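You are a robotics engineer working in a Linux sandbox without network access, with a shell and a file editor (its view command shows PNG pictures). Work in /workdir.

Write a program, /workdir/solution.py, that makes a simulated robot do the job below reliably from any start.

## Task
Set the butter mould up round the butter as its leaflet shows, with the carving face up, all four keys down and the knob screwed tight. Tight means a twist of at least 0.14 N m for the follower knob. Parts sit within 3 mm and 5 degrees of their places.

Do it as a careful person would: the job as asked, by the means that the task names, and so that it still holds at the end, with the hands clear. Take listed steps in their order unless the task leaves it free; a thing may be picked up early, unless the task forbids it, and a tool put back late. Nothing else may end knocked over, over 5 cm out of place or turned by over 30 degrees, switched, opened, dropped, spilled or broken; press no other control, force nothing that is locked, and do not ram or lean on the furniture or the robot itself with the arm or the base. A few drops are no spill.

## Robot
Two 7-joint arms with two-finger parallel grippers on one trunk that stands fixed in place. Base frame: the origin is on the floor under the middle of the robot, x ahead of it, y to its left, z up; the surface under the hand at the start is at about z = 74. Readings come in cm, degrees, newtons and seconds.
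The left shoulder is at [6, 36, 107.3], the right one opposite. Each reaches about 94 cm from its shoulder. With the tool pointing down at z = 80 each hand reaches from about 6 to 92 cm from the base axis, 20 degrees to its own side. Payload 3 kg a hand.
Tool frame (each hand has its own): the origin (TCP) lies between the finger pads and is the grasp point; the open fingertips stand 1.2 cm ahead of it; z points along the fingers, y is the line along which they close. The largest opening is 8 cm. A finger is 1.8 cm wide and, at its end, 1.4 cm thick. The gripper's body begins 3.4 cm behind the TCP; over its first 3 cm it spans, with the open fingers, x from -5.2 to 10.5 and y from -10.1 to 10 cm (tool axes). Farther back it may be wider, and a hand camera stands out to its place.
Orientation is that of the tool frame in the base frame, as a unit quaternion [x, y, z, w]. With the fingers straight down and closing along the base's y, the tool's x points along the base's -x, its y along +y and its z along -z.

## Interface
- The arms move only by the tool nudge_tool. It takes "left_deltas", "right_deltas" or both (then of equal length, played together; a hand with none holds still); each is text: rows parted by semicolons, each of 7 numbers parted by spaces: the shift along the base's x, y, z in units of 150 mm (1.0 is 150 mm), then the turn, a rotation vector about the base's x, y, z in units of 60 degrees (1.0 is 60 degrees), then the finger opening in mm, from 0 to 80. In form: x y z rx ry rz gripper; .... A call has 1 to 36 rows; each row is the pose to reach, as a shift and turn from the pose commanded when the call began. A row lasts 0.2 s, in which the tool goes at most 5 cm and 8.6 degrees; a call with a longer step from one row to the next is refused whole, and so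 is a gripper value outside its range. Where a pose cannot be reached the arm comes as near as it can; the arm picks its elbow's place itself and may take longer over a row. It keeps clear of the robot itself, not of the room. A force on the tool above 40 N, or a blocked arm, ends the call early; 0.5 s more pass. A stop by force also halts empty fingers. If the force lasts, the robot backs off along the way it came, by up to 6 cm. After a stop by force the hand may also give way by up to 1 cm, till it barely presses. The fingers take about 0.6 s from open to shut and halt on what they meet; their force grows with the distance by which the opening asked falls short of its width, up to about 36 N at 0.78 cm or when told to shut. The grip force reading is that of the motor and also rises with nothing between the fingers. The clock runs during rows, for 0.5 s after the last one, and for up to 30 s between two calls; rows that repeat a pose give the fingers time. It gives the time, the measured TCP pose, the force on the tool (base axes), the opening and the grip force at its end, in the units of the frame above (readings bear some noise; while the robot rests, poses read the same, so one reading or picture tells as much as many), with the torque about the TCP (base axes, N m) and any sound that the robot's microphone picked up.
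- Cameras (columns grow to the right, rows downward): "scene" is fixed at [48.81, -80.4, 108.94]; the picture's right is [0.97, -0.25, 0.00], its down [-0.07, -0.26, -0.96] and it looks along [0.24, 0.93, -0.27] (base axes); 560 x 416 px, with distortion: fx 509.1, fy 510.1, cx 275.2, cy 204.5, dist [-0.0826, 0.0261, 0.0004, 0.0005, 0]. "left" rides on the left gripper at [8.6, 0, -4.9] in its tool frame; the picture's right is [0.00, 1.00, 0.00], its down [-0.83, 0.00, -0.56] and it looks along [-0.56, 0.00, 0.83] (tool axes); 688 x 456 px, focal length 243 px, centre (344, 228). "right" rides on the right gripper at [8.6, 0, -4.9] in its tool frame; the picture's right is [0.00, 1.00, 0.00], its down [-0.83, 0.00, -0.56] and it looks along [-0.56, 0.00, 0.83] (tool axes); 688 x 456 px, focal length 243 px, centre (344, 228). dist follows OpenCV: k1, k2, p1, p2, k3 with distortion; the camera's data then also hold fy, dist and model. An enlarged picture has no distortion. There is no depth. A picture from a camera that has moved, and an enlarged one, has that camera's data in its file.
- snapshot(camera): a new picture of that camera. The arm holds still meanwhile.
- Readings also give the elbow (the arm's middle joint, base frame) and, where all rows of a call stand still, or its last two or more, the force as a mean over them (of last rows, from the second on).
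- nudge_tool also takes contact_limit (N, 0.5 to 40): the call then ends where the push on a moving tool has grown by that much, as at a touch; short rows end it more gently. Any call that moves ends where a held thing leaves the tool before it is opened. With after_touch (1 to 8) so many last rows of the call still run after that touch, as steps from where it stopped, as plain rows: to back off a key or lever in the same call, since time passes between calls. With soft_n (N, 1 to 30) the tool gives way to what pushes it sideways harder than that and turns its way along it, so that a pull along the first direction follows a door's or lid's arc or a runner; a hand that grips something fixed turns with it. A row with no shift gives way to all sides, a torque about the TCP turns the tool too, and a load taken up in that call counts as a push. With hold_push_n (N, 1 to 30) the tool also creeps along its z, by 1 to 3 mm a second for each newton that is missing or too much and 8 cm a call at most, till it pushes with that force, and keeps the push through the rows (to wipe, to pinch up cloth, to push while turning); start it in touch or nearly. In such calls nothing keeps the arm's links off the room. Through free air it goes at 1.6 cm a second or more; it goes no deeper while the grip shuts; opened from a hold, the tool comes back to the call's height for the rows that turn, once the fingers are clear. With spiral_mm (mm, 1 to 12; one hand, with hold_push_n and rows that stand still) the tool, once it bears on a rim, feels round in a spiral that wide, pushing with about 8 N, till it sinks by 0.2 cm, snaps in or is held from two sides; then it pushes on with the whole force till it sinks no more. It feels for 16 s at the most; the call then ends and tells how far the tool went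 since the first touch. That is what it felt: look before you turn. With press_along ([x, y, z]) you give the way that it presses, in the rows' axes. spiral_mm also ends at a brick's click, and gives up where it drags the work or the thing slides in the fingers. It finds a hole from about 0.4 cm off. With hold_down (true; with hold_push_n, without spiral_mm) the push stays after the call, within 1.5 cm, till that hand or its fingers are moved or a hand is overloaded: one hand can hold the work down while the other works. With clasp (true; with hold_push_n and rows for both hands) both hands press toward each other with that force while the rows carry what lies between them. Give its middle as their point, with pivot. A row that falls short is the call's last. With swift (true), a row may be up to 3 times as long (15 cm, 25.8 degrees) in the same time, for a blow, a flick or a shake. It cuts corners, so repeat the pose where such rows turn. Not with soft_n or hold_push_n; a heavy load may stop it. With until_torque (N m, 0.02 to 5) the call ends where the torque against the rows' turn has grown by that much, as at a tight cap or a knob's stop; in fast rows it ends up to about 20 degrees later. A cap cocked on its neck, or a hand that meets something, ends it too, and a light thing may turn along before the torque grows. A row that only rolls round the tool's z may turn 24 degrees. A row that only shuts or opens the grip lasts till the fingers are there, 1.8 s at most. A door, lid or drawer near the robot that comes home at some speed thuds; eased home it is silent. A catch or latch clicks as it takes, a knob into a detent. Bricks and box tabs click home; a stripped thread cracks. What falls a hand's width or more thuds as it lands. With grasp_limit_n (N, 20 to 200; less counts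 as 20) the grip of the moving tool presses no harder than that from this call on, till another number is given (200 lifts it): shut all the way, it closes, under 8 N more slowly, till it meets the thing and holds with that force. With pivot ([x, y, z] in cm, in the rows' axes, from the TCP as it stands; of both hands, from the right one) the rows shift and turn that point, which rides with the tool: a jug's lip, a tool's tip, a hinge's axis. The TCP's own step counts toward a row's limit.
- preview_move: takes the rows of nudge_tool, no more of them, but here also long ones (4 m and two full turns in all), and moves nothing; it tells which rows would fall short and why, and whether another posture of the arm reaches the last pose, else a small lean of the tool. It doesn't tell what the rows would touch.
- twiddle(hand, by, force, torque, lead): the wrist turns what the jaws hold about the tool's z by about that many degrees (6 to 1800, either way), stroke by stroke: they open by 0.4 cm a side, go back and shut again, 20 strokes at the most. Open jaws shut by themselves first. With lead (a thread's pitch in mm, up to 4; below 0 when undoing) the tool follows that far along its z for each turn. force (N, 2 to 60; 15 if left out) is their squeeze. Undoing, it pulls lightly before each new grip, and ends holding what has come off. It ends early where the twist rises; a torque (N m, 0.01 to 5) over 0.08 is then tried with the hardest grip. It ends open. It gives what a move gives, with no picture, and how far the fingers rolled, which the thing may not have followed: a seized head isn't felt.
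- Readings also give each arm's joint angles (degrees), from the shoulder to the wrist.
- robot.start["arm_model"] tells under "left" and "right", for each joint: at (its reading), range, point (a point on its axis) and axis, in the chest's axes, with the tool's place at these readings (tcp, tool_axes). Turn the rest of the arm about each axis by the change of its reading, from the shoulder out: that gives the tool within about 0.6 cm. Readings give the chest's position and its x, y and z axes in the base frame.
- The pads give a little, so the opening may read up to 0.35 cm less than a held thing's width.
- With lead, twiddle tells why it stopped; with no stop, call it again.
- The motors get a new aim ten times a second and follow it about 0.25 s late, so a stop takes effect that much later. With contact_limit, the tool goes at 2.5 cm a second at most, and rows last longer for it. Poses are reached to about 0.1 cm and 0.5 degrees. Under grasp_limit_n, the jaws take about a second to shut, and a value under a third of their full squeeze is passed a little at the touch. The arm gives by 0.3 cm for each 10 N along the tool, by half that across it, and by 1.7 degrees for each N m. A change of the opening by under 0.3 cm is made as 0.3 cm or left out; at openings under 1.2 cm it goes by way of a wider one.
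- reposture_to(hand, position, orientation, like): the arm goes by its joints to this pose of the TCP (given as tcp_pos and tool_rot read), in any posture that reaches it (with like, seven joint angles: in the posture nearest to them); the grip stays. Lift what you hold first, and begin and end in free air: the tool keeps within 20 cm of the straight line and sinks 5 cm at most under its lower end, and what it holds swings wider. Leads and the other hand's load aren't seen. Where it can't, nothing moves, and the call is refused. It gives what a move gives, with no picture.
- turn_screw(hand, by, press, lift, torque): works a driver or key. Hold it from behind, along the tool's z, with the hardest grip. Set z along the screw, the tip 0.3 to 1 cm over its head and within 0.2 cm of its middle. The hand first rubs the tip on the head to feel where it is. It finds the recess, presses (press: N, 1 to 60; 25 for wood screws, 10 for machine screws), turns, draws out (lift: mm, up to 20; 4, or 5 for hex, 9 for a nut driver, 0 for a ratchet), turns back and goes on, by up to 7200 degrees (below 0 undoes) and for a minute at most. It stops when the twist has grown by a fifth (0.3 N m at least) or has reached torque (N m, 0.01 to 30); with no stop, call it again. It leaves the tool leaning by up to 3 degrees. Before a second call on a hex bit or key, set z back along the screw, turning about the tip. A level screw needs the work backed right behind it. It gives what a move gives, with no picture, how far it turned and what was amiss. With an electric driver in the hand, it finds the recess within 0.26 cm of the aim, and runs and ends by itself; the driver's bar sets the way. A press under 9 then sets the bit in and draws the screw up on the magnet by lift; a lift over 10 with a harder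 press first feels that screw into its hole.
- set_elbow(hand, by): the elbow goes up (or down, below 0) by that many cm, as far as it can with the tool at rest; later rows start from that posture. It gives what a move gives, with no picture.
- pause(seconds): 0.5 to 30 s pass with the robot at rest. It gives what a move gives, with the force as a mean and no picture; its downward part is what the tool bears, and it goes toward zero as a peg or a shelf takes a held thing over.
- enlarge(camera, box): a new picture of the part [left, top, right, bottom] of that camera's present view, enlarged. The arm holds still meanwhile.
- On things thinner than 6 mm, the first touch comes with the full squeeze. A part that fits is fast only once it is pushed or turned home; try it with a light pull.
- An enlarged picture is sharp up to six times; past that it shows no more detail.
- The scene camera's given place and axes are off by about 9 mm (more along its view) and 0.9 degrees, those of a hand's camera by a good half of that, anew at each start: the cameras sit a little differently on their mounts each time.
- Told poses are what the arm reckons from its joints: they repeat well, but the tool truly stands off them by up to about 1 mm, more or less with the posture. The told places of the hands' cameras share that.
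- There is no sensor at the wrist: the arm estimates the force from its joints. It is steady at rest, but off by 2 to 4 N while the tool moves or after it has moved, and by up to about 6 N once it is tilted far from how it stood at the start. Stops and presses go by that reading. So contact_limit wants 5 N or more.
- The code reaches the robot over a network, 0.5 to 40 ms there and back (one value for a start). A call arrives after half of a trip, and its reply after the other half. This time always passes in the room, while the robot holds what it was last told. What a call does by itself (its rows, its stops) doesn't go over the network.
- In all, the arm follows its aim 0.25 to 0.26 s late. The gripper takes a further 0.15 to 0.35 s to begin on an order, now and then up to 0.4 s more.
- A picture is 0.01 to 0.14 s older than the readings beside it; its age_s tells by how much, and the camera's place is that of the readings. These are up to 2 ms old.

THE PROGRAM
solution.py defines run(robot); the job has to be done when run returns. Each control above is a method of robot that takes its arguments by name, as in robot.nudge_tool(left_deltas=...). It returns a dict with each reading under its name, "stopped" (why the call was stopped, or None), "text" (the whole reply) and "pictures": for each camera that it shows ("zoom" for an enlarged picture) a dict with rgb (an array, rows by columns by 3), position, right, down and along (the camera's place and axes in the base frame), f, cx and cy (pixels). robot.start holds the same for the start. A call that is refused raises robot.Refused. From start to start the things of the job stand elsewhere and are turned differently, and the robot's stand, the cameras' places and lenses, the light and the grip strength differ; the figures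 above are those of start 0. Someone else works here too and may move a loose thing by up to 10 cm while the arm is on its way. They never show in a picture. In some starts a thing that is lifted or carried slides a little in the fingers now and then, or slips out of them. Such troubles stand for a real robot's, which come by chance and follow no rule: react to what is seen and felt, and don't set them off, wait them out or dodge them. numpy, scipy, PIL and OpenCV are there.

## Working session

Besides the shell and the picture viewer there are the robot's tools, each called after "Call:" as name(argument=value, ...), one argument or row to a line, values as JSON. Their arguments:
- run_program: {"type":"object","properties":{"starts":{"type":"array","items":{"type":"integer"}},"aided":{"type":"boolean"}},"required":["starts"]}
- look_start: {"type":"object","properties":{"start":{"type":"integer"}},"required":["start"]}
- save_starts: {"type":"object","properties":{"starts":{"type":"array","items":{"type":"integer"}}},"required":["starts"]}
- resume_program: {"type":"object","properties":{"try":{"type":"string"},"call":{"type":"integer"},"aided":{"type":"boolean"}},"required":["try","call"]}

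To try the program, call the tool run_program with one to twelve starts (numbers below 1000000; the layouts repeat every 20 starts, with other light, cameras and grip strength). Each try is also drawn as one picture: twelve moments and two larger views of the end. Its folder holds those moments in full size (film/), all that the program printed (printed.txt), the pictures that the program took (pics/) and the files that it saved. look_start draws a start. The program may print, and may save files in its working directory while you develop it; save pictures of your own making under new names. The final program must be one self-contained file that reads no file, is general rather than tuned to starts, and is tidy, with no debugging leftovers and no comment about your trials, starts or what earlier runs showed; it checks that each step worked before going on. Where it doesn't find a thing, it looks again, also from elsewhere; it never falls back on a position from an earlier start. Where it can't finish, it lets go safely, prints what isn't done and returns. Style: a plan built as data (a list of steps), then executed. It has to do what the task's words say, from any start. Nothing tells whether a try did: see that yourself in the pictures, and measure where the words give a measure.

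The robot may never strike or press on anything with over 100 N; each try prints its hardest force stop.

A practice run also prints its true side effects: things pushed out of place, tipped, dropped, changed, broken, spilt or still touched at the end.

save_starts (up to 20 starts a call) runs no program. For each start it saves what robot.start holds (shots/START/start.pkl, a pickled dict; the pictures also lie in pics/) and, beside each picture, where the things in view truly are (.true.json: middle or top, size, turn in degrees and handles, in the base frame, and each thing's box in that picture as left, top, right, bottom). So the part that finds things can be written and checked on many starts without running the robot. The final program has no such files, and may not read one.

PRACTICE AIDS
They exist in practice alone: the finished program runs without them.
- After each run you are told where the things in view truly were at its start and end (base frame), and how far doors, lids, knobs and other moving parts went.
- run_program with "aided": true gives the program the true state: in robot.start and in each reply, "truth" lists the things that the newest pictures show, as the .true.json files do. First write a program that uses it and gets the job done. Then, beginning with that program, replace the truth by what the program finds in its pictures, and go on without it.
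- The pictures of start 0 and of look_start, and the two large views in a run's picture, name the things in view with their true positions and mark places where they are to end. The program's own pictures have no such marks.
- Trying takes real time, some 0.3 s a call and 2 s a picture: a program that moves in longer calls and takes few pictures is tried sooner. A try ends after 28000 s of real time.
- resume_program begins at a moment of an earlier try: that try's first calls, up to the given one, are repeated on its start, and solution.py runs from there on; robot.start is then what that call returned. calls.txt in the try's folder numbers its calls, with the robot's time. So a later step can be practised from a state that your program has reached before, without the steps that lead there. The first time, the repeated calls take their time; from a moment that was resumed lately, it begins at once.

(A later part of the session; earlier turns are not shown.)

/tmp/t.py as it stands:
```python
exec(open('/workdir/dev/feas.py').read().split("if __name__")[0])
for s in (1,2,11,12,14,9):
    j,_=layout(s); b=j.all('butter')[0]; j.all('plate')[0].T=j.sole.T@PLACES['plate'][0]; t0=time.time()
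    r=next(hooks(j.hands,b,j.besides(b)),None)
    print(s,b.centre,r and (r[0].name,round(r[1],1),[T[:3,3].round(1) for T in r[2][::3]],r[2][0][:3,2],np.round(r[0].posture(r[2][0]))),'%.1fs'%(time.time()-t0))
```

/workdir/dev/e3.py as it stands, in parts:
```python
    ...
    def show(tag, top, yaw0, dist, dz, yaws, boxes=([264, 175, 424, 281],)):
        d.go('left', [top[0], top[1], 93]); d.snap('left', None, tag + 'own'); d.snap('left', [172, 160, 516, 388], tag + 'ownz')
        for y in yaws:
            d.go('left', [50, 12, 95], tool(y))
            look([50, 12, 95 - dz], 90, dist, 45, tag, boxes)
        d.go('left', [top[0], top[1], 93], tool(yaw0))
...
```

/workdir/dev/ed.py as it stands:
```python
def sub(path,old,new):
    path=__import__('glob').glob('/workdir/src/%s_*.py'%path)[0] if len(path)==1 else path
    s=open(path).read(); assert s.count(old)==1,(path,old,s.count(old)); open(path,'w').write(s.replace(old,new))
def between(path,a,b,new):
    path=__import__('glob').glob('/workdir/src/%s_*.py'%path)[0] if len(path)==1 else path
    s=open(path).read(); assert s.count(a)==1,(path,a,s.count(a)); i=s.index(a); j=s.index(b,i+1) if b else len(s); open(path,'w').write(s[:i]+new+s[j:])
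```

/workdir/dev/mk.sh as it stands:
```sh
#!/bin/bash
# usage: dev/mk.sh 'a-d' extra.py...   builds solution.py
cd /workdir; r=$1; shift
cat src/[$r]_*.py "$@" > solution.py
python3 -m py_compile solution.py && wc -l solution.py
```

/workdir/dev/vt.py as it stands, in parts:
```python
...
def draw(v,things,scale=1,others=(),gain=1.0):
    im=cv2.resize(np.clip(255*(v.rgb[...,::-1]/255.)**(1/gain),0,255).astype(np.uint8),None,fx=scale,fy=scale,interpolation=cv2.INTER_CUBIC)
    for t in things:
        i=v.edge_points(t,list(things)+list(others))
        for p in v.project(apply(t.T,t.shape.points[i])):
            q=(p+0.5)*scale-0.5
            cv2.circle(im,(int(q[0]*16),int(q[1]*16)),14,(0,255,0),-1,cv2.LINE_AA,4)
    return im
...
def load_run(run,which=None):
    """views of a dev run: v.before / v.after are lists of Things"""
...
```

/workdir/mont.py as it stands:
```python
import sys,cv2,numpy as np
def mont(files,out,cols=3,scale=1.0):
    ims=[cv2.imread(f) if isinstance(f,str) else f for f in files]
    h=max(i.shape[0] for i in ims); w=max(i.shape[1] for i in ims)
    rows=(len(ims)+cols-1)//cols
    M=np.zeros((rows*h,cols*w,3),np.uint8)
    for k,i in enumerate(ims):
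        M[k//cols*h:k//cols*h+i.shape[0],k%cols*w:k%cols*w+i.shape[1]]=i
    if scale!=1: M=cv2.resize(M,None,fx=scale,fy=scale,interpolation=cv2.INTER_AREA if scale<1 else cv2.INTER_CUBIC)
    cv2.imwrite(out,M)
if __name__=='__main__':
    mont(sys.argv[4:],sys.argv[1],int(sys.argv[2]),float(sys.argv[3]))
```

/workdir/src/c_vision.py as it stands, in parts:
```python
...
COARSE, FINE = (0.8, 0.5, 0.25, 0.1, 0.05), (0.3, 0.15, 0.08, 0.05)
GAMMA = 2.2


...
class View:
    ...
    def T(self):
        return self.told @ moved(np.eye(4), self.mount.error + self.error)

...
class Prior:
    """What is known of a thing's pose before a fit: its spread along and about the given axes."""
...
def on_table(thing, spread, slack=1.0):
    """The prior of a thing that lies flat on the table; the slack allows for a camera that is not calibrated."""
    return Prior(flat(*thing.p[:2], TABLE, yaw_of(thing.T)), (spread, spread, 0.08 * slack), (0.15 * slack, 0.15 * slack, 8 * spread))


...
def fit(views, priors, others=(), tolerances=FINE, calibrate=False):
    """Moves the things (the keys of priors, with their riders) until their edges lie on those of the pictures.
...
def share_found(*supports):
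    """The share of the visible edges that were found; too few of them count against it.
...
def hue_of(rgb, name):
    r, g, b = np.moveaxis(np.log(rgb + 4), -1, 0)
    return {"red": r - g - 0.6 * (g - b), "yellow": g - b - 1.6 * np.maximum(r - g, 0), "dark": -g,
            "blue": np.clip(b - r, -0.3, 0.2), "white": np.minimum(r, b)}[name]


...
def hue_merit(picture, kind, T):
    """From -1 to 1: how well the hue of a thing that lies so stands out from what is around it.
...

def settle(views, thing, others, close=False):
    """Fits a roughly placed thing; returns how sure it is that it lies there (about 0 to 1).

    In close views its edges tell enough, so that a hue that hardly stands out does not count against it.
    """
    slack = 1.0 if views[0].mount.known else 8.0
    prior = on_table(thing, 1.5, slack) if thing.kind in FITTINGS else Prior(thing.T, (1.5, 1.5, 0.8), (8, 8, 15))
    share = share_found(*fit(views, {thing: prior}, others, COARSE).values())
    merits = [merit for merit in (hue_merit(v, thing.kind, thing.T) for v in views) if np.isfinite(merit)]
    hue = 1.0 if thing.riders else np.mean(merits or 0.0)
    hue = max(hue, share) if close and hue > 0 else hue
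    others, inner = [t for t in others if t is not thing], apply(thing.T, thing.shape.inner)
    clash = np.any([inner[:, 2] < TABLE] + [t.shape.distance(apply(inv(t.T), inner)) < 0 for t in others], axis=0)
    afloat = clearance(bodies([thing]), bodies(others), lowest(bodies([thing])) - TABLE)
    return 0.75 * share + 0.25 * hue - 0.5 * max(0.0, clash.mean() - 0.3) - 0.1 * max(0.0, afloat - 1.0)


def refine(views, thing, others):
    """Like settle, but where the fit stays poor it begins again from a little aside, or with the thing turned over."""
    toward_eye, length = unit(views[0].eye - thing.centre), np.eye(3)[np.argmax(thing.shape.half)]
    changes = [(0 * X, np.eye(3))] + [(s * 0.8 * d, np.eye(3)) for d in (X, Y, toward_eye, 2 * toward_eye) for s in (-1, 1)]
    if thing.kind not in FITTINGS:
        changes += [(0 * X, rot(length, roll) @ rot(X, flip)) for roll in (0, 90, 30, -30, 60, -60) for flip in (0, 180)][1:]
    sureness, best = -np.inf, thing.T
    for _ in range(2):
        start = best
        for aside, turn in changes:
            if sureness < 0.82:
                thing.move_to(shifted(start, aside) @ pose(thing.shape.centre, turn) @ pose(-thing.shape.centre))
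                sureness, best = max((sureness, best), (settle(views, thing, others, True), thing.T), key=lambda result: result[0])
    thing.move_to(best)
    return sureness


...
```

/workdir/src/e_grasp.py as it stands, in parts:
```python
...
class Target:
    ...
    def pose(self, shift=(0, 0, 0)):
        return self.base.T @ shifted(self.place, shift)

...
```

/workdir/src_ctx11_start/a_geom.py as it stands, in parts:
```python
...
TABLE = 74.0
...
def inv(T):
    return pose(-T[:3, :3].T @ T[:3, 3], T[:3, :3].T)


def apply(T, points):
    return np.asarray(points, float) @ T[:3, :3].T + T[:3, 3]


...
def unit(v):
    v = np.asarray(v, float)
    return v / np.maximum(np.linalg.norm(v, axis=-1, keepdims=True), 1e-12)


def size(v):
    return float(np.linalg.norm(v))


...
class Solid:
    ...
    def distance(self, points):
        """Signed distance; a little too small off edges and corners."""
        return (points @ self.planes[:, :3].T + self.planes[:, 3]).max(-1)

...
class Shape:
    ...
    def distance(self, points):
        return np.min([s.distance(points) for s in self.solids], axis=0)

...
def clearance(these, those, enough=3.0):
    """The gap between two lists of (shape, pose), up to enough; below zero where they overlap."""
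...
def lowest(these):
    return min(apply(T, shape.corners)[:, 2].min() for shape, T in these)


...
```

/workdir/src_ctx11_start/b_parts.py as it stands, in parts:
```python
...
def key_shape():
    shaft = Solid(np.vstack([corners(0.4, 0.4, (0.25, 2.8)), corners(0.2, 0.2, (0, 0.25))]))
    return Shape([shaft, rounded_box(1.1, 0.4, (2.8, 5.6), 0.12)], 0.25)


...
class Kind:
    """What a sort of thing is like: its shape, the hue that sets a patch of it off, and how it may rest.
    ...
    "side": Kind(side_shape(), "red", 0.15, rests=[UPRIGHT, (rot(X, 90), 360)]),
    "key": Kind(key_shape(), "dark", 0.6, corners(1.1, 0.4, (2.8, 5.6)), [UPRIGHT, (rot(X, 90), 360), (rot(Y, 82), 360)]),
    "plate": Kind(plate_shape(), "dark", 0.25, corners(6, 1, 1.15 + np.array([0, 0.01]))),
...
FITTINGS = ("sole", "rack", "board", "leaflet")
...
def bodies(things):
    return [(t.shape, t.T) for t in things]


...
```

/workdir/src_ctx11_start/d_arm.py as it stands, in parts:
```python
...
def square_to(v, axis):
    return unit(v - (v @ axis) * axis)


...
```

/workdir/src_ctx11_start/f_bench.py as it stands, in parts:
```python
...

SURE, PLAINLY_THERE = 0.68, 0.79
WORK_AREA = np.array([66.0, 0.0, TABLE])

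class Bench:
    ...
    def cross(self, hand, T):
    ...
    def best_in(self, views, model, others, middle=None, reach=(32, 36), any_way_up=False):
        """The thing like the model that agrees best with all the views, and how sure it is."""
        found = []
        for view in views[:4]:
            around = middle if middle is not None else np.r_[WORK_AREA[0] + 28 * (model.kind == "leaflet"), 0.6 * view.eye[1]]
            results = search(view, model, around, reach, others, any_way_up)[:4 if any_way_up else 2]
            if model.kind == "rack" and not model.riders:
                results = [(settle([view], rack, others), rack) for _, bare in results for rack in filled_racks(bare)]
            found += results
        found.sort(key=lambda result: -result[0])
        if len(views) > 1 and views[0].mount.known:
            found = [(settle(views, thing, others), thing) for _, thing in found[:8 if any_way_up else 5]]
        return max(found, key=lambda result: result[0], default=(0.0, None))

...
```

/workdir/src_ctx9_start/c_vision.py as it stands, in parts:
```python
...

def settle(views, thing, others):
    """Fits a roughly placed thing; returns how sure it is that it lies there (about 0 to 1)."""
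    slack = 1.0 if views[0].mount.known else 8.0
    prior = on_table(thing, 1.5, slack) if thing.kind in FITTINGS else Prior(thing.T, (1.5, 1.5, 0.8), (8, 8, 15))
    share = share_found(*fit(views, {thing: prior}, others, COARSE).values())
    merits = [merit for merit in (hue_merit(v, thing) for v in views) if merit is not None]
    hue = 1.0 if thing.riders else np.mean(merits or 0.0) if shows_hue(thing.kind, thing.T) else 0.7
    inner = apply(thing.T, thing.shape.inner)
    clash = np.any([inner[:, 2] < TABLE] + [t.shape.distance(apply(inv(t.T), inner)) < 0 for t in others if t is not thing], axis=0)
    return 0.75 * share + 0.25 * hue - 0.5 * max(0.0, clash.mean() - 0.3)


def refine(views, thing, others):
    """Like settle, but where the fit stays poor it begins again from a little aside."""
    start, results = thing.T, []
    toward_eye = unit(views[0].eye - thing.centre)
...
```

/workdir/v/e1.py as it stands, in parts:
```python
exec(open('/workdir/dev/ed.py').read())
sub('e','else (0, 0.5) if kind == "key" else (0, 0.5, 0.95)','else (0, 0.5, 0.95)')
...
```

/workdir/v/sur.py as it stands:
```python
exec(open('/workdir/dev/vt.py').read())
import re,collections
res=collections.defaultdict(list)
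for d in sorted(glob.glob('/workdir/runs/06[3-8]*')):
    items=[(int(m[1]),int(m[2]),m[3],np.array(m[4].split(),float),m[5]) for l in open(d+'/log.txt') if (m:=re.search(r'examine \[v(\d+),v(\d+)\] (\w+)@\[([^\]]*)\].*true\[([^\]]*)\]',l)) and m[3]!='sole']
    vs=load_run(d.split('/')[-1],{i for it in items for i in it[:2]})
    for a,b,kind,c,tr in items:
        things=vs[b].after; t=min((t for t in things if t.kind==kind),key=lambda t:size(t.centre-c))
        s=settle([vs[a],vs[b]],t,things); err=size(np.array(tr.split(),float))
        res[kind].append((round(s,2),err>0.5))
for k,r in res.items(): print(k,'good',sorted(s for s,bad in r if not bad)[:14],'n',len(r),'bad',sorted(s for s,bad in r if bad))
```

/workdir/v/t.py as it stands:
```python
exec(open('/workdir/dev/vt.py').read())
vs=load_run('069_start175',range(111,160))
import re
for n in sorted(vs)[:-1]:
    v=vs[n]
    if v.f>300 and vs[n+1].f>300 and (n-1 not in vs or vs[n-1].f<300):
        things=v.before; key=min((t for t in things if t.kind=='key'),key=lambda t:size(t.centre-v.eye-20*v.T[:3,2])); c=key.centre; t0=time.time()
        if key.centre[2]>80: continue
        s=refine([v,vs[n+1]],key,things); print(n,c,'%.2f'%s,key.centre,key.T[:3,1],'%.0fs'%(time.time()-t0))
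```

```bash
cd /workdir && cat > v/t2.py <<'E'
exec(open('/workdir/dev/vt.py').read())
vs=load_run('069_start175',range(111,160))
z=unit([0.352,-0.862,0.364]); y=square_to(np.array([-0.936,-0.316,0.158]),z); R=np.c_[np.cross(y,z),y,z]
for n in (113,119,137,143,158):
    v=vs[n]; views=[v,vs[n+1]]
    things=v.before; key=min((t for t in things if t.kind=='key'),key=lambda t:size(t.centre-v.eye-20*v.T[:3,2])); c=key.centre; T0=key.T
    key.T=pose(np.array([66.41,14.92,77.12])-R@key.shape.centre,R)
    s=settle(views,key,things); sup=fit(views,{key:Prior(key.T,.1,1)},things)[key]
    print(n,'%.2f'%s,sup,'%.2f'%share_found(sup),[hue_merit(w,'key',key.T) for w in views],key.centre)
    if n in(137,158):
        key.T=T0; s=refine(views,key,things); sup=fit(views,{key:Prior(key.T,.1,1)},things)[key]
        print('  false','%.2f'%s,sup,'%.2f'%share_found(sup),[hue_merit(w,'key',key.T) for w in views],key.centre,clearance(bodies([key]),bodies([t for t in things if t is not key])),lowest(bodies([key])))
        cv2.imwrite('v/f%d.png'%n,np.hstack([draw(w,[key],1,things,1.8) for w in views]))
cv2.imwrite('v/show.png',np.vstack([cv2.imread('v/f%d.png'%n) for n in(137,158)]))
E
export OMP_NUM_THREADS=1 OPENBLAS_NUM_THREADS=1; time python3 v/t2.py
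```

```text
113 0.71 [146.082 178.684] 0.82 [np.float32(0.69353896), np.float32(0.08642197)] [66.41  14.901 77.144]
119 0.65 [146.211 181.838] 0.80 [np.float32(0.2769208), np.float32(0.1767695)] [66.455 14.902 77.168]
137 0.84 [127.544 159.113] 0.80 [np.float32(1.0), np.float32(0.8567297)] [66.386 15.013 77.015]
  false 0.74 [35.129 66.949] 0.52 [np.float32(1.0), np.float32(1.0)] [58.984 14.007 75.024] -0.1447933463833252 72.22117716174927
143 0.54 [139.459 180.202] 0.77 [np.float32(0.1266241), np.float32(-0.38770953)] [66.38  15.003 76.993]
158 0.75 [141.839 169.749] 0.84 [np.float32(1.0), np.float32(-0.05481402)] [66.387 15.035 77.035]
  false 0.77 [52.026 75.59 ] 0.69 [np.float32(1.0), np.float32(1.0)] [63.172 13.781 75.151] -0.10564478705827762 72.35813187566302
real	0m23.436s
user	0m20.613s
sys	0m2.772s
```

View /workdir/v/show.png

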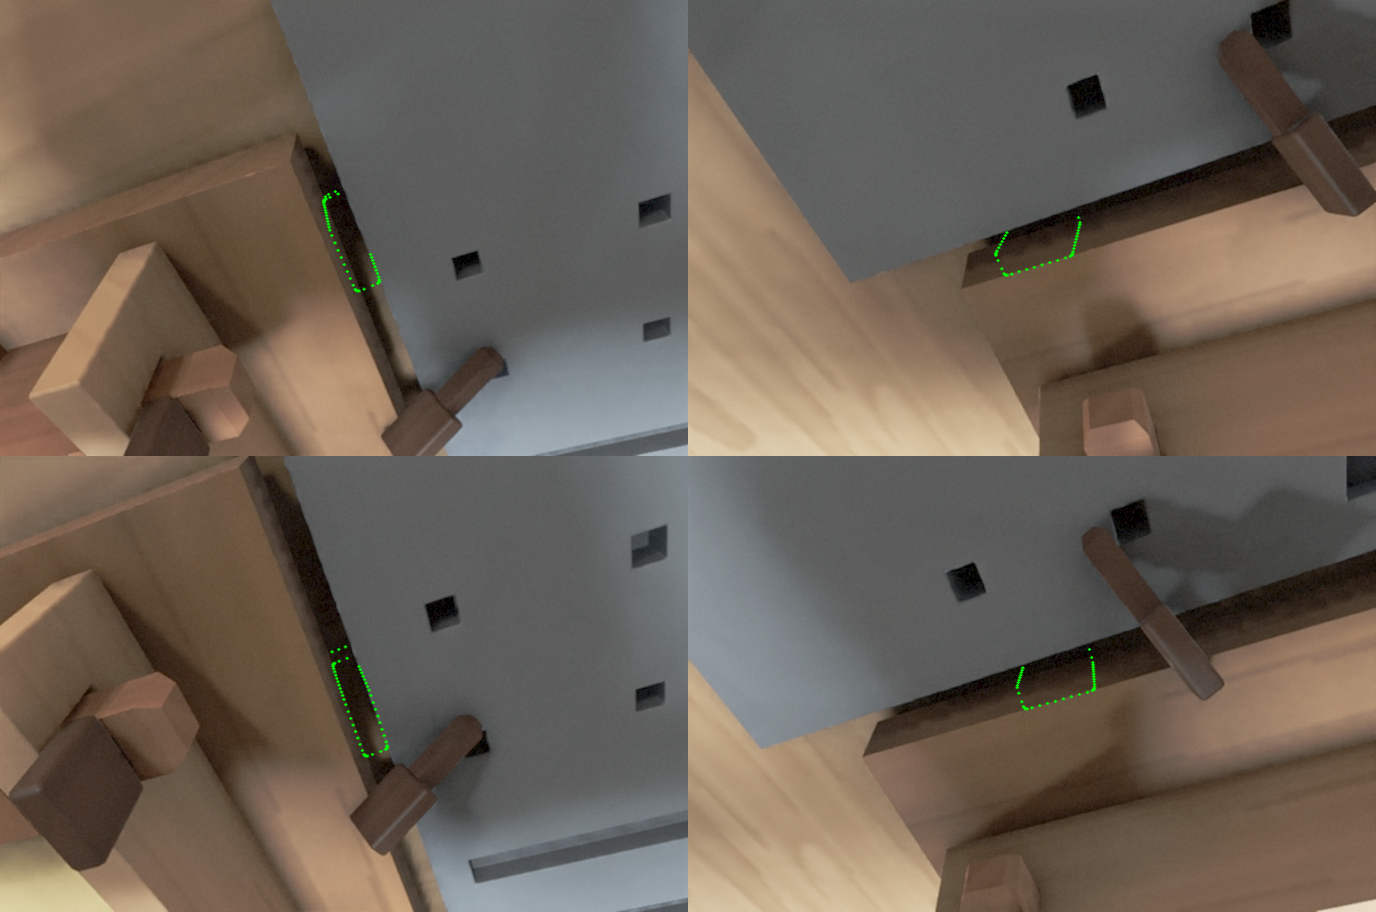

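```bash
cd /workdir && cat > v/e.py <<'E'
exec(open('/workdir/dev/ed.py').read())
between('c','def settle(views, thing, others, close=False):','def refine(','''def settle(views, thing, others):
    """Fits a roughly placed thing; returns how sure it is that it lies there (about 0 to 1)."""
    slack = 1.0 if views[0].mount.known else 8.0
    prior = on_table(thing, 1.5, slack) if thing.kind in FITTINGS else Prior(thing.T, (1.5, 1.5, 0.8), (8, 8, 15))
    share = share_found(*fit(views, {thing: prior}, others, COARSE).values())
    merits = [merit for merit in (hue_merit(v, thing.kind, thing.T) for v in views) if np.isfinite(merit)]
    hue = 1.0 if thing.riders else np.mean(merits or 0.0)
    others, inner = [t for t in others if t is not thing], apply(thing.T, thing.shape.inner)
    clash = np.any([inner[:, 2] < TABLE] + [t.shape.distance(apply(inv(t.T), inner)) < 0 for t in others], axis=0)
    height = lowest(bodies([thing])) - TABLE
    unreal = max(0.0, clearance(bodies([thing]), bodies(others), height) - 1.0, -height - 0.5)
    return 0.75 * share + 0.25 * hue - 0.5 * max(0.0, clash.mean() - 0.3) - 0.1 * unreal


''')
sub('c','settle(views, thing, others, True)','settle(views, thing, others)')
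sub('c','''    return {"red": r - g - 0.6 * (g - b), "yellow": g - b - 1.6 * np.maximum(r - g, 0), "dark": -g,
            "blue": np.clip(b - r, -0.3, 0.2), "white": np.minimum(r, b)}[name]''','''    blue = np.clip(b - r, -0.3, 0.2)
    return {"red": r - g - 0.6 * (g - b), "yellow": g - b - 1.6 * np.maximum(r - g, 0), "blue": blue,
            "dark": -g, "dark brown": -g - 2 * blue, "white": np.minimum(r, b)}[name]''')
sub('b','"key": Kind(key_shape(), "dark", 0.6,','"key": Kind(key_shape(), "dark brown", 0.6,')
E
python3 v/e.py; export OMP_NUM_THREADS=1 OPENBLAS_NUM_THREADS=1; (python3 v/t2.py; python3 v/t.py) > v/o1.txt & python3 v/sur.py; wait; cat v/o1.txt
```

```text
plate good [np.float64(0.92), np.float64(0.93), np.float64(0.93), np.float64(0.93), np.float64(0.93), np.float64(0.93), np.float64(0.94), np.float64(0.94), np.float64(0.94), np.float64(0.94), np.float64(0.94), np.float64(0.94), np.float64(0.94), np.float64(0.94)] n 46 bad [np.float64(0.13), np.float64(0.13), np.float64(0.18), np.float64(0.88)]
butter good [np.float64(0.81), np.float64(0.82), np.float64(0.83), np.float64(0.87), np.float64(0.88), np.float64(0.88), np.float64(0.88), np.float64(0.89), np.float64(0.89), np.float64(0.89), np.float64(0.89), np.float64(0.89), np.float64(0.9), np.float64(0.9)] n 46 bad [np.float64(0.67), np.float64(0.73), np.float64(0.74), np.float64(0.78)]
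follower good [np.float64(0.79), np.float64(0.82), np.float64(0.84), np.float64(0.85), np.float64(0.85), np.float64(0.85), np.float64(0.86), np.float64(0.86), np.float64(0.86), np.float64(0.86), np.float64(0.87), np.float64(0.87), np.float64(0.87), np.float64(0.9)] n 23 bad []
knob good [np.float64(0.78), np.float64(0.83), np.float64(0.86), np.float64(0.86), np.float64(0.87), np.float64(0.88), np.float64(0.88), np.float64(0.88), np.float64(0.88), np.float64(0.88), np.float64(0.89), np.float64(0.89), np.float64(0.89), np.float64(0.89)] n 29 bad []
side good [np.float64(0.73), np.float64(0.76), np.float64(0.77), np.float64(0.77), np.float64(0.78), np.float64(0.8), np.float64(0.8), np.float64(0.8), np.float64(0.8), np.float64(0.81), np.float64(0.82), np.float64(0.84), np.float64(0.89), np.float64(0.91)] n 17 bad []
end good [np.float64(0.74), np.float64(0.76), np.float64(0.78), np.float64(0.84), np.float64(0.85), np.float64(0.86), np.float64(0.88), np.float64(0.88), np.float64(0.89), np.float64(0.9), np.float64(0.9), np.float64(0.9), np.float64(0.9), np.float64(0.91)] n 19 bad []
key good [np.float64(0.77), np.float64(0.78), np.float64(0.8), np.float64(0.8), np.float64(0.81), np.float64(0.82), np.float64(0.82), np.float64(0.83), np.float64(0.85), np.float64(0.86), np.float64(0.87), np.float64(0.87), np.float64(0.87), np.float64(0.87)] n 107 bad [np.float64(0.57), np.float64(0.67)]
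rack good [np.float64(0.88), np.float64(0.92)] n 2 bad []
113 0.76 [146.082 178.684] 0.82 [np.float32(0.98366416), np.float32(0.24269183)] [66.41  14.901 77.144]
119 0.74 [146.211 181.838] 0.80 [np.float32(0.73476076), np.float32(0.378019)] [66.455 14.902 77.168]
137 0.85 [127.544 159.113] 0.80 [np.float32(1.0), np.float32(1.0)] [66.386 15.013 77.015]
  false 0.66 [51.502 88.02 ] 0.59 [np.float32(1.0), np.float32(1.0)] [58.107 14.173 75.768] -0.13267016528593667 72.96803679639437
143 0.59 [139.459 180.202] 0.77 [np.float32(0.39252716), np.float32(-0.20810564)] [66.38  15.003 76.993]
158 0.76 [141.839 169.749] 0.84 [np.float32(1.0), np.float32(0.09360552)] [66.387 15.035 77.035]
  false 0.67 [46.465 78.433] 0.59 [np.float32(1.0), np.float32(1.0)] [63.345 13.853 75.43 ] -0.1373558614111513 72.63571783566772
113 [65.27  13.549 76.979] 0.57 [65.677 13.475 76.533] [ 0.275 -0.96   0.043] 9s
119 [66.48  14.701 77.129] 0.73 [66.454 14.903 77.171] [-0.936 -0.314  0.161] 10s
123 [72.615 18.085 76.791] 0.43 [72.805 17.837 75.772] [ 0.898 -0.041 -0.438] 10s
137 [58.738 14.194 75.94 ] 0.66 [58.12  14.169 75.787] [ 0.033  0.985 -0.17 ] 9s
143 [66.434 14.785 76.713] 0.62 [66.27  14.902 76.282] [ 0.965  0.233 -0.118] 9s
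147 [77.768 18.29  76.752] 0.42 [78.377 16.602 75.62 ] [-0.984  0.09   0.152] 7s
158 [62.426 13.888 76.595] 0.66 [63.345 13.849 75.425] [ 0.054  0.981 -0.184] 9s
```

```bash
cd /workdir && cat > v/e.py <<'E'
exec(open('/workdir/dev/ed.py').read())
sub('c','''def settle(views, thing, others):
    """Fits a roughly placed thing; returns how sure it is that it lies there (about 0 to 1)."""''','''def settle(views, thing, others, pooled=np.mean):
    """Fits a roughly placed thing; returns how sure it is that it lies there (about 0 to 1)."""''')
sub('c','np.mean(merits or 0.0)','pooled(merits or 0.0)')
sub('c','''    """Like settle, but where the fit stays poor it begins again from a little aside, or with the thing turned over."""''','''    """Like settle, for close views, in one of which the hue has to stand out.

    Where the fit stays poor it begins again from a little aside, or with the thing turned over.
    """''')
sub('c','''                sureness, best = max((sureness, best), (settle(views, thing, others), thing.T), key=lambda result: result[0])''','''                sureness, best = max((sureness, best), (settle(views, thing, others, np.max), thing.T), key=lambda result: result[0])''')
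E
python3 v/e.py; export OMP_NUM_THREADS=1 OPENBLAS_NUM_THREADS=1; sed -i 's/s=settle(\[vs\[a\],vs\[b\]\],t,things)/s=float(settle([vs[a],vs[b]],t,things,np.max))/' v/sur.py; (python3 v/t.py) > v/o1.txt & python3 v/sur.py; wait; cat v/o1.txt; dev/mk.sh a-h dev/hooks.py
```

```text
plate good [0.92, 0.93, 0.93, 0.93, 0.94, 0.94, 0.94, 0.94, 0.94, 0.94, 0.94, 0.94, 0.94, 0.95] n 46 bad [0.14, 0.25, 0.25, 0.99]
butter good [0.81, 0.84, 0.88, 0.89, 0.89, 0.89, 0.89, 0.89, 0.9, 0.9, 0.91, 0.91, 0.91, 0.91] n 46 bad [0.71, 0.76, 0.8, 0.8]
follower good [0.79, 0.82, 0.84, 0.85, 0.85, 0.85, 0.86, 0.86, 0.86, 0.86, 0.87, 0.87, 0.87, 0.9] n 23 bad []
knob good [0.8, 0.84, 0.86, 0.86, 0.87, 0.88, 0.88, 0.88, 0.88, 0.88, 0.89, 0.89, 0.89, 0.89] n 29 bad []
side good [0.73, 0.76, 0.77, 0.77, 0.78, 0.8, 0.8, 0.8, 0.8, 0.81, 0.83, 0.84, 0.89, 0.91] n 17 bad []
end good [0.78, 0.78, 0.79, 0.86, 0.86, 0.86, 0.88, 0.89, 0.9, 0.9, 0.9, 0.9, 0.91, 0.91] n 19 bad []
key good [0.77, 0.8, 0.82, 0.82, 0.83, 0.84, 0.85, 0.85, 0.85, 0.86, 0.87, 0.87, 0.87, 0.87] n 107 bad [0.6, 0.67]
rack good [0.88, 0.92] n 2 bad []
113 [65.27  13.549 76.979] 0.64 [66.48  13.296 76.12 ] [ 0.93   0.264 -0.258] 7s
119 [66.48  14.701 77.129] 0.78 [66.451 14.907 77.173] [-0.936 -0.314  0.16 ] 9s
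123 [72.615 18.085 76.791] 0.52 [72.805 17.837 75.772] [ 0.898 -0.041 -0.438] 8s
137 [58.738 14.194 75.94 ] 0.66 [58.12  14.169 75.787] [ 0.033  0.985 -0.17 ] 7s
143 [66.434 14.785 76.713] 0.62 [66.27  14.902 76.282] [ 0.965  0.233 -0.118] 10s
147 [77.768 18.29  76.752] 0.48 [78.216 17.551 76.843] [-0.994  0.102  0.047] 10s
158 [62.426 13.888 76.595] 0.66 [63.345 13.849 75.425] [ 0.054  0.981 -0.184] 8s
2065 solution.py
```

```bash
cd /workdir && cat > v/e.py <<'E'
exec(open('/workdir/dev/ed.py').read())
sub('f','SURE, PLAINLY_THERE = 0.68, 0.79\n','')
sub('c','GAMMA = 2.2\n','SURE, PLAINLY_THERE = 0.68, 0.82\nGAMMA = 2.2\n')
sub('c','if sureness < 0.82:','if sureness < PLAINLY_THERE:')
E
python3 v/e.py; dev/mk.sh a-h dev/hooks.py
```

```text
2065 solution.py
```

Call:
run_program(
  starts=[175,169,161,180,182,183,187,194],
  aided=true,
)

```text
start 175: the program ran to its end; ended at 897 s after 398 calls; force stops 0; side effects: none; picture: runs/070_start175/film.png
truly, at the start (base frame, cm): mould sole middle [72.1, -2.3, 75.4], turned -4.0 degrees; mould end middle [62.0, 35.8, 78.5], turned -93.0 degrees; mould side middle [73.5, 26.2, 78.0], turned -93.0 degrees; mould end middle [61.7, 29.8, 78.5], turned -93.0 degrees; mould side middle [79.0, 26.0, 78.0], turned -93.0 degrees; mould key middle [66.9, 23.1, 77.2], turned -93.0 degrees; mould key middle [66.6, 17.1, 77.2], turned -93.0 degrees; mould key middle [61.9, 23.3, 77.2], turned -93.0 degrees; mould key middle [61.6, 17.3, 77.2], turned -93.0 degrees; carved print plate middle [66.2, -26.8, 75.8], turned -93.0 degrees; butter block middle [82.1, -37.4, 76.8], turned 37.0 degrees; mould follower middle [50.9, -26.4, 76.7], turned -115.0 degrees; follower knob middle [47.0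, 25.5, 75.7], turned 79.0 degrees; mould rack middle [67.1, 26.5, 74.9], turned -93.0 degrees; mould parts board middle [66.2, -26.8, 74.6], turned -93.0 degrees; striped shirt middle [67.2, 54.6, 77.0], its own corners (two of the hem, then the upper outer ends) [[68.3, 51.4, 74.9], [69.0, 54.0, 74.1], [75.8, 60.4, 74.1], [57.2, 51.9, 74.2]], the middle of its top edge [65.5, 58.9, 74.2], 21% lying open
truly, at the end (base frame, cm): mould sole middle [64.9, 0.2, 75.4], turned -5.0 degrees; mould end middle [57.0, 0.8, 79.5], turned -4.0 degrees; mould side middle [65.1, 4.0, 80.0], turned -5.0 degrees; mould end middle [72.8, -0.5, 79.5], turned -5.0 degrees; mould side middle [64.5, -3.6, 80.0], turned -5.0 degrees; mould key middle [56.6, -4.1, 82.0], turned -5.0 degrees; mould key middle [57.4, 5.7, 82.0], turned -5.0 degrees; mould key middle [72.3, -5.4, 82.0], turned -5.0 degrees; mould key middle [73.2, 4.4, 82.0], turned -5.0 degrees; carved print plate middle [65.0, 0.2, 77.1], turned 176.0 degrees; butter block middle [65.0, 0.2, 79.8], turned -5.0 degrees; mould follower middle [64.8, 0.2, 83.5], turned -3.0 degrees; follower knob middle [64.8, 0.2, 86.7], turned -170.0 degrees; striped shirt middle [67.2, 54.6, 77.0], its own corners (two of the hem, then the upper outer ends) [[68.3, 51.4, 74.9], [69.0, 54.0, 74.1], [75.8, 60.4, 74.1], [57.2, 51.9, 74.2]], the middle of its top edge [65.5, 58.9, 74.2], 21% lying open; mould parts board middle [66.2, -26.8, 74.6], turned -93.0 degrees; mould rack middle [67.1, 26.5, 74.9], turned -93.0 degrees
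The mould is set up.

start 169: the program ran to its end; ended at 1145 s after 535 calls; force stops 1, the hardest at 40 N; side effects: none; picture: runs/070_start169/film.png
truly, at the start (base frame, cm): mould sole middle [76.8, -2.7, 75.4], turned -91.0 degrees; mould end middle [71.3, 36.7, 78.5], turned -94.0 degrees; mould side middle [82.7, 26.9, 78.0], turned -94.0 degrees; mould end middle [70.9, 30.7, 78.5], turned -94.0 degrees; mould side middle [88.1, 26.5, 78.0], turned -94.0 degrees; mould key middle [75.9, 23.8, 77.2], turned -94.0 degrees; mould key middle [75.5, 17.8, 77.2], turned -94.0 degrees; mould key middle [70.9, 24.2, 77.2], turned -94.0 degrees; mould key middle [70.5, 18.2, 77.2], turned -94.0 degrees; carved print plate middle [76.9, -34.5, 75.8], turned -102.0 degrees; butter block middle [87.7, -20.0, 77.4], turned -8.0 degrees; mould follower middle [59.1, -24.9, 76.5], turned 54.0 degrees; follower knob middle [64.7, 25.3, 77.6], turned -79.0 degrees; mould rack middle [76.2, 27.3, 74.9], turned -94.0 degrees; mould parts board middle [75.9, -26.6, 74.6], turned -92.0 degrees; striped shirt middle [77.2, 54.6, 77.0], its own corners (two of the hem, then the upper outer ends) [[78.3, 51.4, 74.9], [79.0, 54.0, 74.1], [85.8, 60.4, 74.1], [67.2, 51.8, 74.2]], the middle of its top edge [75.5, 58.9, 74.2], 21% lying open
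truly, at the end (base frame, cm): mould sole middle [65.2, -0.7, 75.4], turned -91.0 degrees; mould end middle [65.4, 7.2, 79.5], turned 88.0 degrees; mould side middle [69.0, -0.8, 80.0], turned -92.0 degrees; mould end middle [64.9, -8.6, 79.5], turned 88.0 degrees; mould side middle [61.4, -0.6, 80.0], turned -92.0 degrees; mould key middle [60.5, 7.4, 82.0], turned 88.0 degrees; mould key middle [70.3, 7.1, 82.0], turned -92.0 degrees; mould key middle [60.0, -8.4, 82.0], turned 88.0 degrees; mould key middle [69.9, -8.7, 82.0], turned -92.0 degrees; butter block middle [65.1, -0.7, 79.8], turned -91.0 degrees; mould follower middle [65.3, -0.8, 83.5], turned 89.0 degrees; follower knob middle [65.3, -0.8, 86.7], turned 162.0 degrees; striped shirt middle [77.2, 54.6, 77.0], its own corners (two of the hem, then the upper outer ends) [[78.3, 51.4, 74.9], [79.0, 54.0, 74.1], [85.8, 60.4, 74.1], [67.2, 51.8, 74.2]], the middle of its top edge [75.5, 58.9, 74.2], 21% lying open; mould rack middle [76.9, 27.2, 74.9], turned -94.0 degrees; mould parts board middle [75.9, -26.6, 74.6], turned -92.0 degrees
The mould is set up.

start 161: the program ran to its end; ended at 1226 s after 694 calls; force stops 0; side effects: none; picture: runs/070_start161/film.png
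truly, at the start (base frame, cm): mould sole middle [65.7, -5.8, 75.4], turned 96.0 degrees; mould end middle [64.9, 32.1, 78.5], turned -87.0 degrees; mould side middle [77.3, 23.6, 78.0], turned -87.0 degrees; mould end middle [65.2, 26.1, 78.5], turned -87.0 degrees; mould side middle [82.8, 23.9, 78.0], turned -87.0 degrees; mould key middle [71.0, 19.8, 77.2], turned -87.0 degrees; mould key middle [71.2, 13.8, 77.2], turned -87.0 degrees; mould key middle [66.0, 19.6, 77.2], turned -87.0 degrees; mould key middle [66.2, 13.6, 77.2], turned -87.0 degrees; carved print plate middle [71.0, -31.0, 75.8], turned -90.0 degrees; butter block middle [88.3, -29.5, 76.7], turned -90.0 degrees; mould follower middle [56.7, -34.7, 76.8], turned 110.0 degrees; follower knob middle [51.4, 16.8, 75.8], turned 152.0 degrees; mould parts board middle [71.0, -31.0, 74.6], turned -90.0 degrees; mould rack middle [70.8, 23.3, 74.9], turned -87.0 degrees; striped shirt middle [72.2, 49.6, 77.0], its own corners (two of the hem, then the upper outer ends) [[73.3, 46.4, 74.9], [74.0, 49.0, 74.1], [80.8, 55.4, 74.1], [62.2, 46.9, 74.2]], the middle of its top edge [70.5, 53.9, 74.2], 21% lying open
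truly, at the end (base frame, cm): mould sole middle [60.8, -5.7, 75.4], turned 96.0 degrees; mould end middle [59.9, 2.1, 79.5], turned 96.0 degrees; mould side middle [64.5, -5.3, 80.0], turned -84.0 degrees; mould end middle [61.7, -13.6, 79.5], turned -84.0 degrees; mould side middle [57.1, -6.1, 80.0], turned -84.0 degrees; mould key middle [55.1, 1.5, 82.0], turned 96.0 degrees; mould key middle [64.8, 2.6, 82.0], turned -84.0 degrees; mould key middle [56.9, -14.2, 82.0], turned 96.0 degrees; mould key middle [66.6, -13.0, 82.0], turned -84.0 degrees; carved print plate middle [60.9, -5.7, 77.1], turned -84.0 degrees; butter block middle [60.8, -5.8, 79.8], turned -83.0 degrees; mould follower middle [60.8, -5.7, 83.5], turned 96.0 degrees; follower knob middle [51.4, 16.8, 75.8], turned 152.0 degrees; striped shirt middle [72.2, 49.6, 77.0], its own corners (two of the hem, then the upper outer ends) [[73.3, 46.4, 74.9], [74.0, 49.0, 74.1], [80.8, 55.4, 74.1], [62.2, 46.9, 74.2]], the middle of its top edge [70.5, 53.9, 74.2], 21% lying open; mould parts board middle [71.0, -31.0, 74.6], turned -90.0 degrees; mould rack middle [70.8, 23.2, 74.9], turned -87.0 degrees
fit part knob 0: no grasp on the knob holds up
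fit part knob 0: no grasp on the knob holds up
fit part knob 0: no grasp on the knob holds up
fit part knob 0: no grasp on the knob holds up
fit part knob 0: no grasp on the knob holds up
Not done: fit part knob 0; inspect

start 180: the program ran to its end; ended at 958 s after 423 calls; force stops 0; side effects: bm butter broken; picture: runs/070_start180/film.png
truly, at the start (base frame, cm): mould sole middle [74.6, -0.9, 75.4], turned -90.0 degrees; mould end middle [65.7, 34.4, 78.5], turned -91.0 degrees; mould side middle [77.6, 25.3, 78.0], turned -91.0 degrees; mould end middle [65.6, 28.4, 78.5], turned -91.0 degrees; mould side middle [83.1, 25.2, 78.0], turned -91.0 degrees; mould key middle [71.1, 21.8, 77.2], turned -91.0 degrees; mould key middle [71.0, 15.8, 77.2], turned -91.0 degrees; mould key middle [66.1, 21.9, 77.2], turned -91.0 degrees; mould key middle [66.0, 15.9, 77.2], turned -91.0 degrees; carved print plate middle [71.3, -25.4, 75.8], turned -89.0 degrees; butter block middle [79.2, -21.8, 77.4], turned -93.0 degrees; mould follower middle [56.5, -28.2, 76.8], turned -39.0 degrees; follower knob middle [60.2, 16.2, 77.6], turned 74.0 degrees; mould rack middle [71.1, 25.3, 74.9], turned -91.0 degrees; mould parts board middle [71.3, -25.4, 74.6], turned -89.0 degrees; striped shirt middle [72.2, 54.6, 77.0], its own corners (two of the hem, then the upper outer ends) [[73.3, 51.4, 74.9], [74.0, 54.0, 74.1], [80.8, 60.4, 74.1], [62.2, 51.9, 74.2]], the middle of its top edge [70.5, 58.9, 74.2], 21% lying open
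truly, at the end (base frame, cm): mould sole middle [63.8, -1.6, 75.4], turned -90.0 degrees; mould end middle [63.9, 6.3, 79.5], turned 90.0 degrees; mould side middle [67.6, -1.6, 80.0], turned -91.0 degrees; mould end middle [63.8, -9.5, 79.5], turned 90.0 degrees; mould side middle [60.0, -1.6, 80.0], turned -91.0 degrees; mould key middle [58.9, 6.4, 82.0], turned 89.0 degrees; mould key middle [68.8, 6.3, 82.0], turned -91.0 degrees; mould key middle [58.8, -9.5, 82.0], turned 89.0 degrees; mould key middle [68.7, -9.5, 82.0], turned -91.0 degrees; carved print plate middle [63.8, -1.5, 77.1], turned -90.0 degrees; butter block middle [63.8, -1.5, 79.8], turned -90.0 degrees; mould follower middle [63.8, -1.6, 83.5], turned -89.0 degrees; follower knob middle [63.8, -1.6, 86.7], turned -1.0 degrees; striped shirt middle [72.2, 54.6, 77.0], its own corners (two of the hem, then the upper outer ends) [[73.3, 51.4, 74.9], [74.0, 54.0, 74.1], [80.8, 60.4, 74.1], [62.2, 51.9, 74.2]], the middle of its top edge [70.5, 58.9, 74.2], 21% lying open; mould rack middle [71.1, 25.3, 74.9], turned -91.0 degrees; mould parts board middle [71.3, -25.4, 74.6], turned -89.0 degrees
The mould is set up.

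start 182: the program ran to its end; ended at 971 s after 429 calls; force stops 0; side effects: none; picture: runs/070_start182/film.png
truly, at the start (base frame, cm): mould sole middle [74.1, -0.3, 75.4], turned -100.0 degrees; mould end middle [66.6, 37.2, 78.5], turned -92.0 degrees; mould side middle [78.3, 27.8, 78.0], turned -92.0 degrees; mould end middle [66.4, 31.2, 78.5], turned -92.0 degrees; mould side middle [83.8, 27.6, 78.0], turned -92.0 degrees; mould key middle [71.7, 24.5, 77.2], turned -92.0 degrees; mould key middle [71.5, 18.5, 77.2], turned -92.0 degrees; mould key middle [66.7, 24.7, 77.2], turned -92.0 degrees; mould key middle [66.5, 18.7, 77.2], turned -92.0 degrees; carved print plate middle [69.1, -35.7, 75.8], turned -27.0 degrees; butter block middle [87.9, -25.2, 76.8], turned 91.0 degrees; mould follower middle [52.5, -29.9, 76.4], turned -11.0 degrees; follower knob middle [59.7, 19.0, 77.6], turned -74.0 degrees; mould parts board middle [71.4, -27.5, 74.6], turned -89.0 degrees
truly, at the end (base frame, cm): mould sole middle [64.3, -3.5, 75.4], turned -98.0 degrees; mould end middle [65.5, 4.3, 79.5], turned 81.0 degrees; mould side middle [68.1, -4.2, 80.0], turned -99.0 degrees; mould end middle [63.1, -11.4, 79.5], turned 81.0 degrees; mould side middle [60.5, -3.1, 80.0], turned -99.0 degrees; mould key middle [60.6, 5.0, 82.0], turned 81.0 degrees; mould key middle [70.4, 3.5, 82.0], turned -99.0 degrees; mould key middle [58.2, -10.7, 82.0], turned 81.0 degrees; mould key middle [68.0, -12.1, 82.0], turned -99.0 degrees; carved print plate middle [64.3, -3.5, 77.1], turned -98.0 degrees; butter block middle [64.3, -3.5, 79.8], turned 82.0 degrees; mould follower middle [64.3, -3.6, 83.5], turned -97.0 degrees; follower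 knob middle [64.3, -3.6, 86.7], turned 151.0 degrees; striped shirt middle [72.2, 54.6, 77.0], its own corners (two of the hem, then the upper outer ends) [[73.3, 51.4, 74.9], [74.0, 54.0, 74.1], [80.8, 60.4, 74.1], [62.2, 51.9, 74.2]], the middle of its top edge [70.5, 58.9, 74.2], 21% lying open; mould rack middle [71.8, 28.0, 74.9], turned -92.0 degrees; mould parts board middle [71.4, -27.5, 74.6], turned -89.0 degrees
The mould is set up.

start 183: the program ran to its end; ended at 1056 s after 470 calls; force stops 0; side effects: none; picture: runs/070_start183/film.png
truly, at the start (base frame, cm): mould sole middle [64.2, -6.3, 75.4], turned 147.0 degrees; mould end middle [62.5, 33.7, 78.5], turned -93.0 degrees; mould side middle [73.9, 24.1, 78.0], turned -93.0 degrees; mould end middle [62.1, 27.7, 78.5], turned -93.0 degrees; mould side middle [79.4, 23.8, 78.0], turned -93.0 degrees; mould key middle [67.3, 20.9, 77.2], turned -93.0 degrees; mould key middle [66.9, 14.9, 77.2], turned -93.0 degrees; mould key middle [62.3, 21.2, 77.2], turned -93.0 degrees; mould key middle [62.0, 15.2, 77.2], turned -93.0 degrees; carved print plate middle [65.9, -32.2, 75.8], turned -91.0 degrees; butter block middle [78.3, -40.2, 77.4], turned -90.0 degrees; mould follower middle [47.5, -34.8, 76.4], turned 168.0 degrees; follower knob middle [44.9, 16.3, 75.7], turned 127.0 degrees; mould parts board middle [65.9, -32.2, 74.6], turned -91.0 degrees; mould rack middle [67.5, 24.4, 74.9], turned -93.0 degrees; striped shirt middle [67.2, 49.6, 77.0], its own corners (two of the hem, then the upper outer ends) [[68.3, 46.4, 74.9], [69.0, 49.0, 74.1], [75.8, 55.4, 74.1], [57.2, 46.9, 74.2]], the middle of its top edge [65.5, 53.9, 74.2], 21% lying open
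truly, at the end (base frame, cm): mould sole middle [62.7, -5.8, 75.4], turned 147.0 degrees; mould end middle [56.1, -1.5, 79.5], turned -33.0 degrees; mould side middle [64.8, -2.7, 80.0], turned -34.0 degrees; mould end middle [69.3, -10.2, 79.5], turned -34.0 degrees; mould side middle [60.6, -9.0, 80.0], turned -34.0 degrees; mould key middle [53.3, -5.6, 82.0], turned 147.0 degrees; mould key middle [58.8, 2.6, 82.0], turned -34.0 degrees; mould key middle [66.5, -14.3, 82.0], turned 146.0 degrees; mould key middle [72.0, -6.1, 82.0], turned -34.0 degrees; butter block middle [62.7, -5.9, 79.8], turned -33.0 degrees; mould follower middle [62.7, -5.8, 83.5], turned 147.0 degrees; follower knob middle [62.7, -5.8, 86.7], turned -171.0 degrees; striped shirt middle [67.2, 49.6, 77.0], its own corners (two of the hem, then the upper outer ends) [[68.3, 46.4, 74.9], [69.0, 49.0, 74.1], [75.8, 55.4, 74.1], [57.2, 46.9, 74.2]], the middle of its top edge [65.5, 53.9, 74.2], 21% lying open; mould parts board middle [65.9, -32.2, 74.6], turned -91.0 degrees; mould rack middle [67.5, 24.4, 74.9], turned -93.0 degrees
fit part plate 0: the right hand stopped in row 3 (right hand): the held thing left the tool; the commanded pose is now the measured one
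fit part key 1: the left hand stopped in row 4 (left hand): the held thing left the tool; the commanded pose is now the measured one
The mould is set up.

start 187: the program ran to its end; ended at 1153 s after 529 calls; force stops 0; side effects: none; picture: runs/070_start187/film.png
truly, at the start (base frame, cm): mould sole middle [79.4, -5.7, 75.4], turned -13.0 degrees; mould end middle [70.2, 30.7, 78.5], turned -89.0 degrees; mould side middle [82.2, 21.8, 78.0], turned -89.0 degrees; mould end middle [70.2, 24.7, 78.5], turned -89.0 degrees; mould side middle [87.7, 21.8, 78.0], turned -89.0 degrees; mould key middle [75.8, 18.2, 77.2], turned -89.0 degrees; mould key middle [75.8, 12.2, 77.2], turned -89.0 degrees; mould key middle [70.8, 18.2, 77.2], turned -89.0 degrees; mould key middle [70.8, 12.2, 77.2], turned -89.0 degrees; carved print plate middle [75.0, -33.8, 75.8], turned -83.0 degrees; butter block middle [86.8, -34.4, 77.4], turned 119.0 degrees; mould follower middle [58.8, -30.3, 76.5], turned 41.0 degrees; follower knob middle [62.9, 17.1, 77.6], turned 86.0 degrees; mould rack middle [75.7, 21.7, 74.9], turned -89.0 degrees; mould parts board middle [75.9, -31.1, 74.6], turned -89.0 degrees; striped shirt middle [77.2, 49.6, 77.0], its own corners (two of the hem, then the upper outer ends) [[78.3, 46.4, 74.9], [79.0, 49.0, 74.1], [85.8, 55.4, 74.1], [67.2, 46.8, 74.2]], the middle of its top edge [75.5, 53.9, 74.2], 21% lying open
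truly, at the end (base frame, cm): mould sole middle [61.5, -5.1, 75.4], turned -12.0 degrees; mould end middle [53.7, -3.4, 79.5], turned -12.0 degrees; mould side middle [62.3, -1.4, 80.0], turned -12.0 degrees; mould end middle [69.2, -6.8, 79.5], turned -12.0 degrees; mould side middle [60.7, -8.8, 80.0], turned -12.0 degrees; mould key middle [52.7, -8.2, 82.0], turned -12.0 degrees; mould key middle [54.8, 1.4, 82.0], turned -12.0 degrees; mould key middle [68.1, -11.6, 82.0], turned -12.0 degrees; mould key middle [70.2, -1.9, 82.0], turned -13.0 degrees; butter block middle [61.5, -5.1, 79.8], turned -12.0 degrees; mould follower middle [61.4, -5.1, 83.5], turned -11.0 degrees; follower knob middle [61.4, -5.1, 86.7], turned -26.0 degrees; striped shirt middle [77.2, 49.6, 77.0], its own corners (two of the hem, then the upper outer ends) [[78.3, 46.4, 74.9], [79.0, 49.0, 74.1], [85.8, 55.4, 74.1], [67.2, 46.8, 74.2]], the middle of its top edge [75.5, 53.9, 74.2], 21% lying open; mould parts board middle [75.8, -31.1, 74.6], turned -89.0 degrees
The mould is set up.

start 194: the program ran to its end; ended at 951 s after 408 calls; force stops 0; side effects: none; picture: runs/070_start194/film.png
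truly, at the start (base frame, cm): mould sole middle [77.1, -4.4, 75.4], turned -88.0 degrees; mould end middle [71.2, 39.1, 78.5], turned -89.0 degrees; mould side middle [83.3, 30.3, 78.0], turned -89.0 degrees; mould end middle [71.3, 33.1, 78.5], turned -89.0 degrees; mould side middle [88.8, 30.4, 78.0], turned -89.0 degrees; mould key middle [76.8, 26.7, 77.2], turned -89.0 degrees; mould key middle [76.9, 20.7, 77.2], turned -89.0 degrees; mould key middle [71.8, 26.6, 77.2], turned -89.0 degrees; mould key middle [71.9, 20.6, 77.2], turned -89.0 degrees; carved print plate middle [78.3, -30.5, 75.8], turned -84.0 degrees; butter block middle [90.4, -32.4, 77.4], turned -41.0 degrees; mould follower middle [65.2, -26.1, 76.8], turned -10.0 degrees; follower knob middle [59.1, 20.8, 76.2], turned -134.0 degrees; mould rack middle [76.8, 30.2, 74.9], turned -89.0 degrees
truly, at the end (base frame, cm): mould sole middle [65.7, 0.9, 75.4], turned -87.0 degrees; mould end middle [65.4, 8.8, 79.5], turned 92.0 degrees; mould side middle [69.5, 1.0, 80.0], turned -88.0 degrees; mould end middle [66.0, -7.0, 79.5], turned 92.0 degrees; mould side middle [61.9, 0.7, 80.0], turned -88.0 degrees; mould key middle [60.4, 8.5, 82.0], turned 92.0 degrees; mould key middle [70.3, 9.0, 82.0], turned -88.0 degrees; mould key middle [61.1, -7.3, 82.0], turned 92.0 degrees; mould key middle [71.0, -6.8, 82.0], turned -88.0 degrees; butter block middle [65.8, 0.8, 79.8], turned 93.0 degrees; mould follower middle [65.7, 0.9, 83.5], turned -86.0 degrees; follower knob middle [65.7, 0.9, 86.7], turned -172.0 degrees; striped shirt middle [77.1, 54.6, 77.0], its own corners (two of the hem, then the upper outer ends) [[78.3, 51.4, 74.9], [79.0, 54.0, 74.1], [85.8, 60.4, 74.1], [67.2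, 51.9, 74.2]], the middle of its top edge [75.5, 59.0, 74.2], 21% lying open; mould rack middle [77.7, 30.2, 74.9], turned -89.0 degrees; mould parts board middle [78.3, -30.5, 74.6], turned -84.0 degrees
The mould is set up.
```

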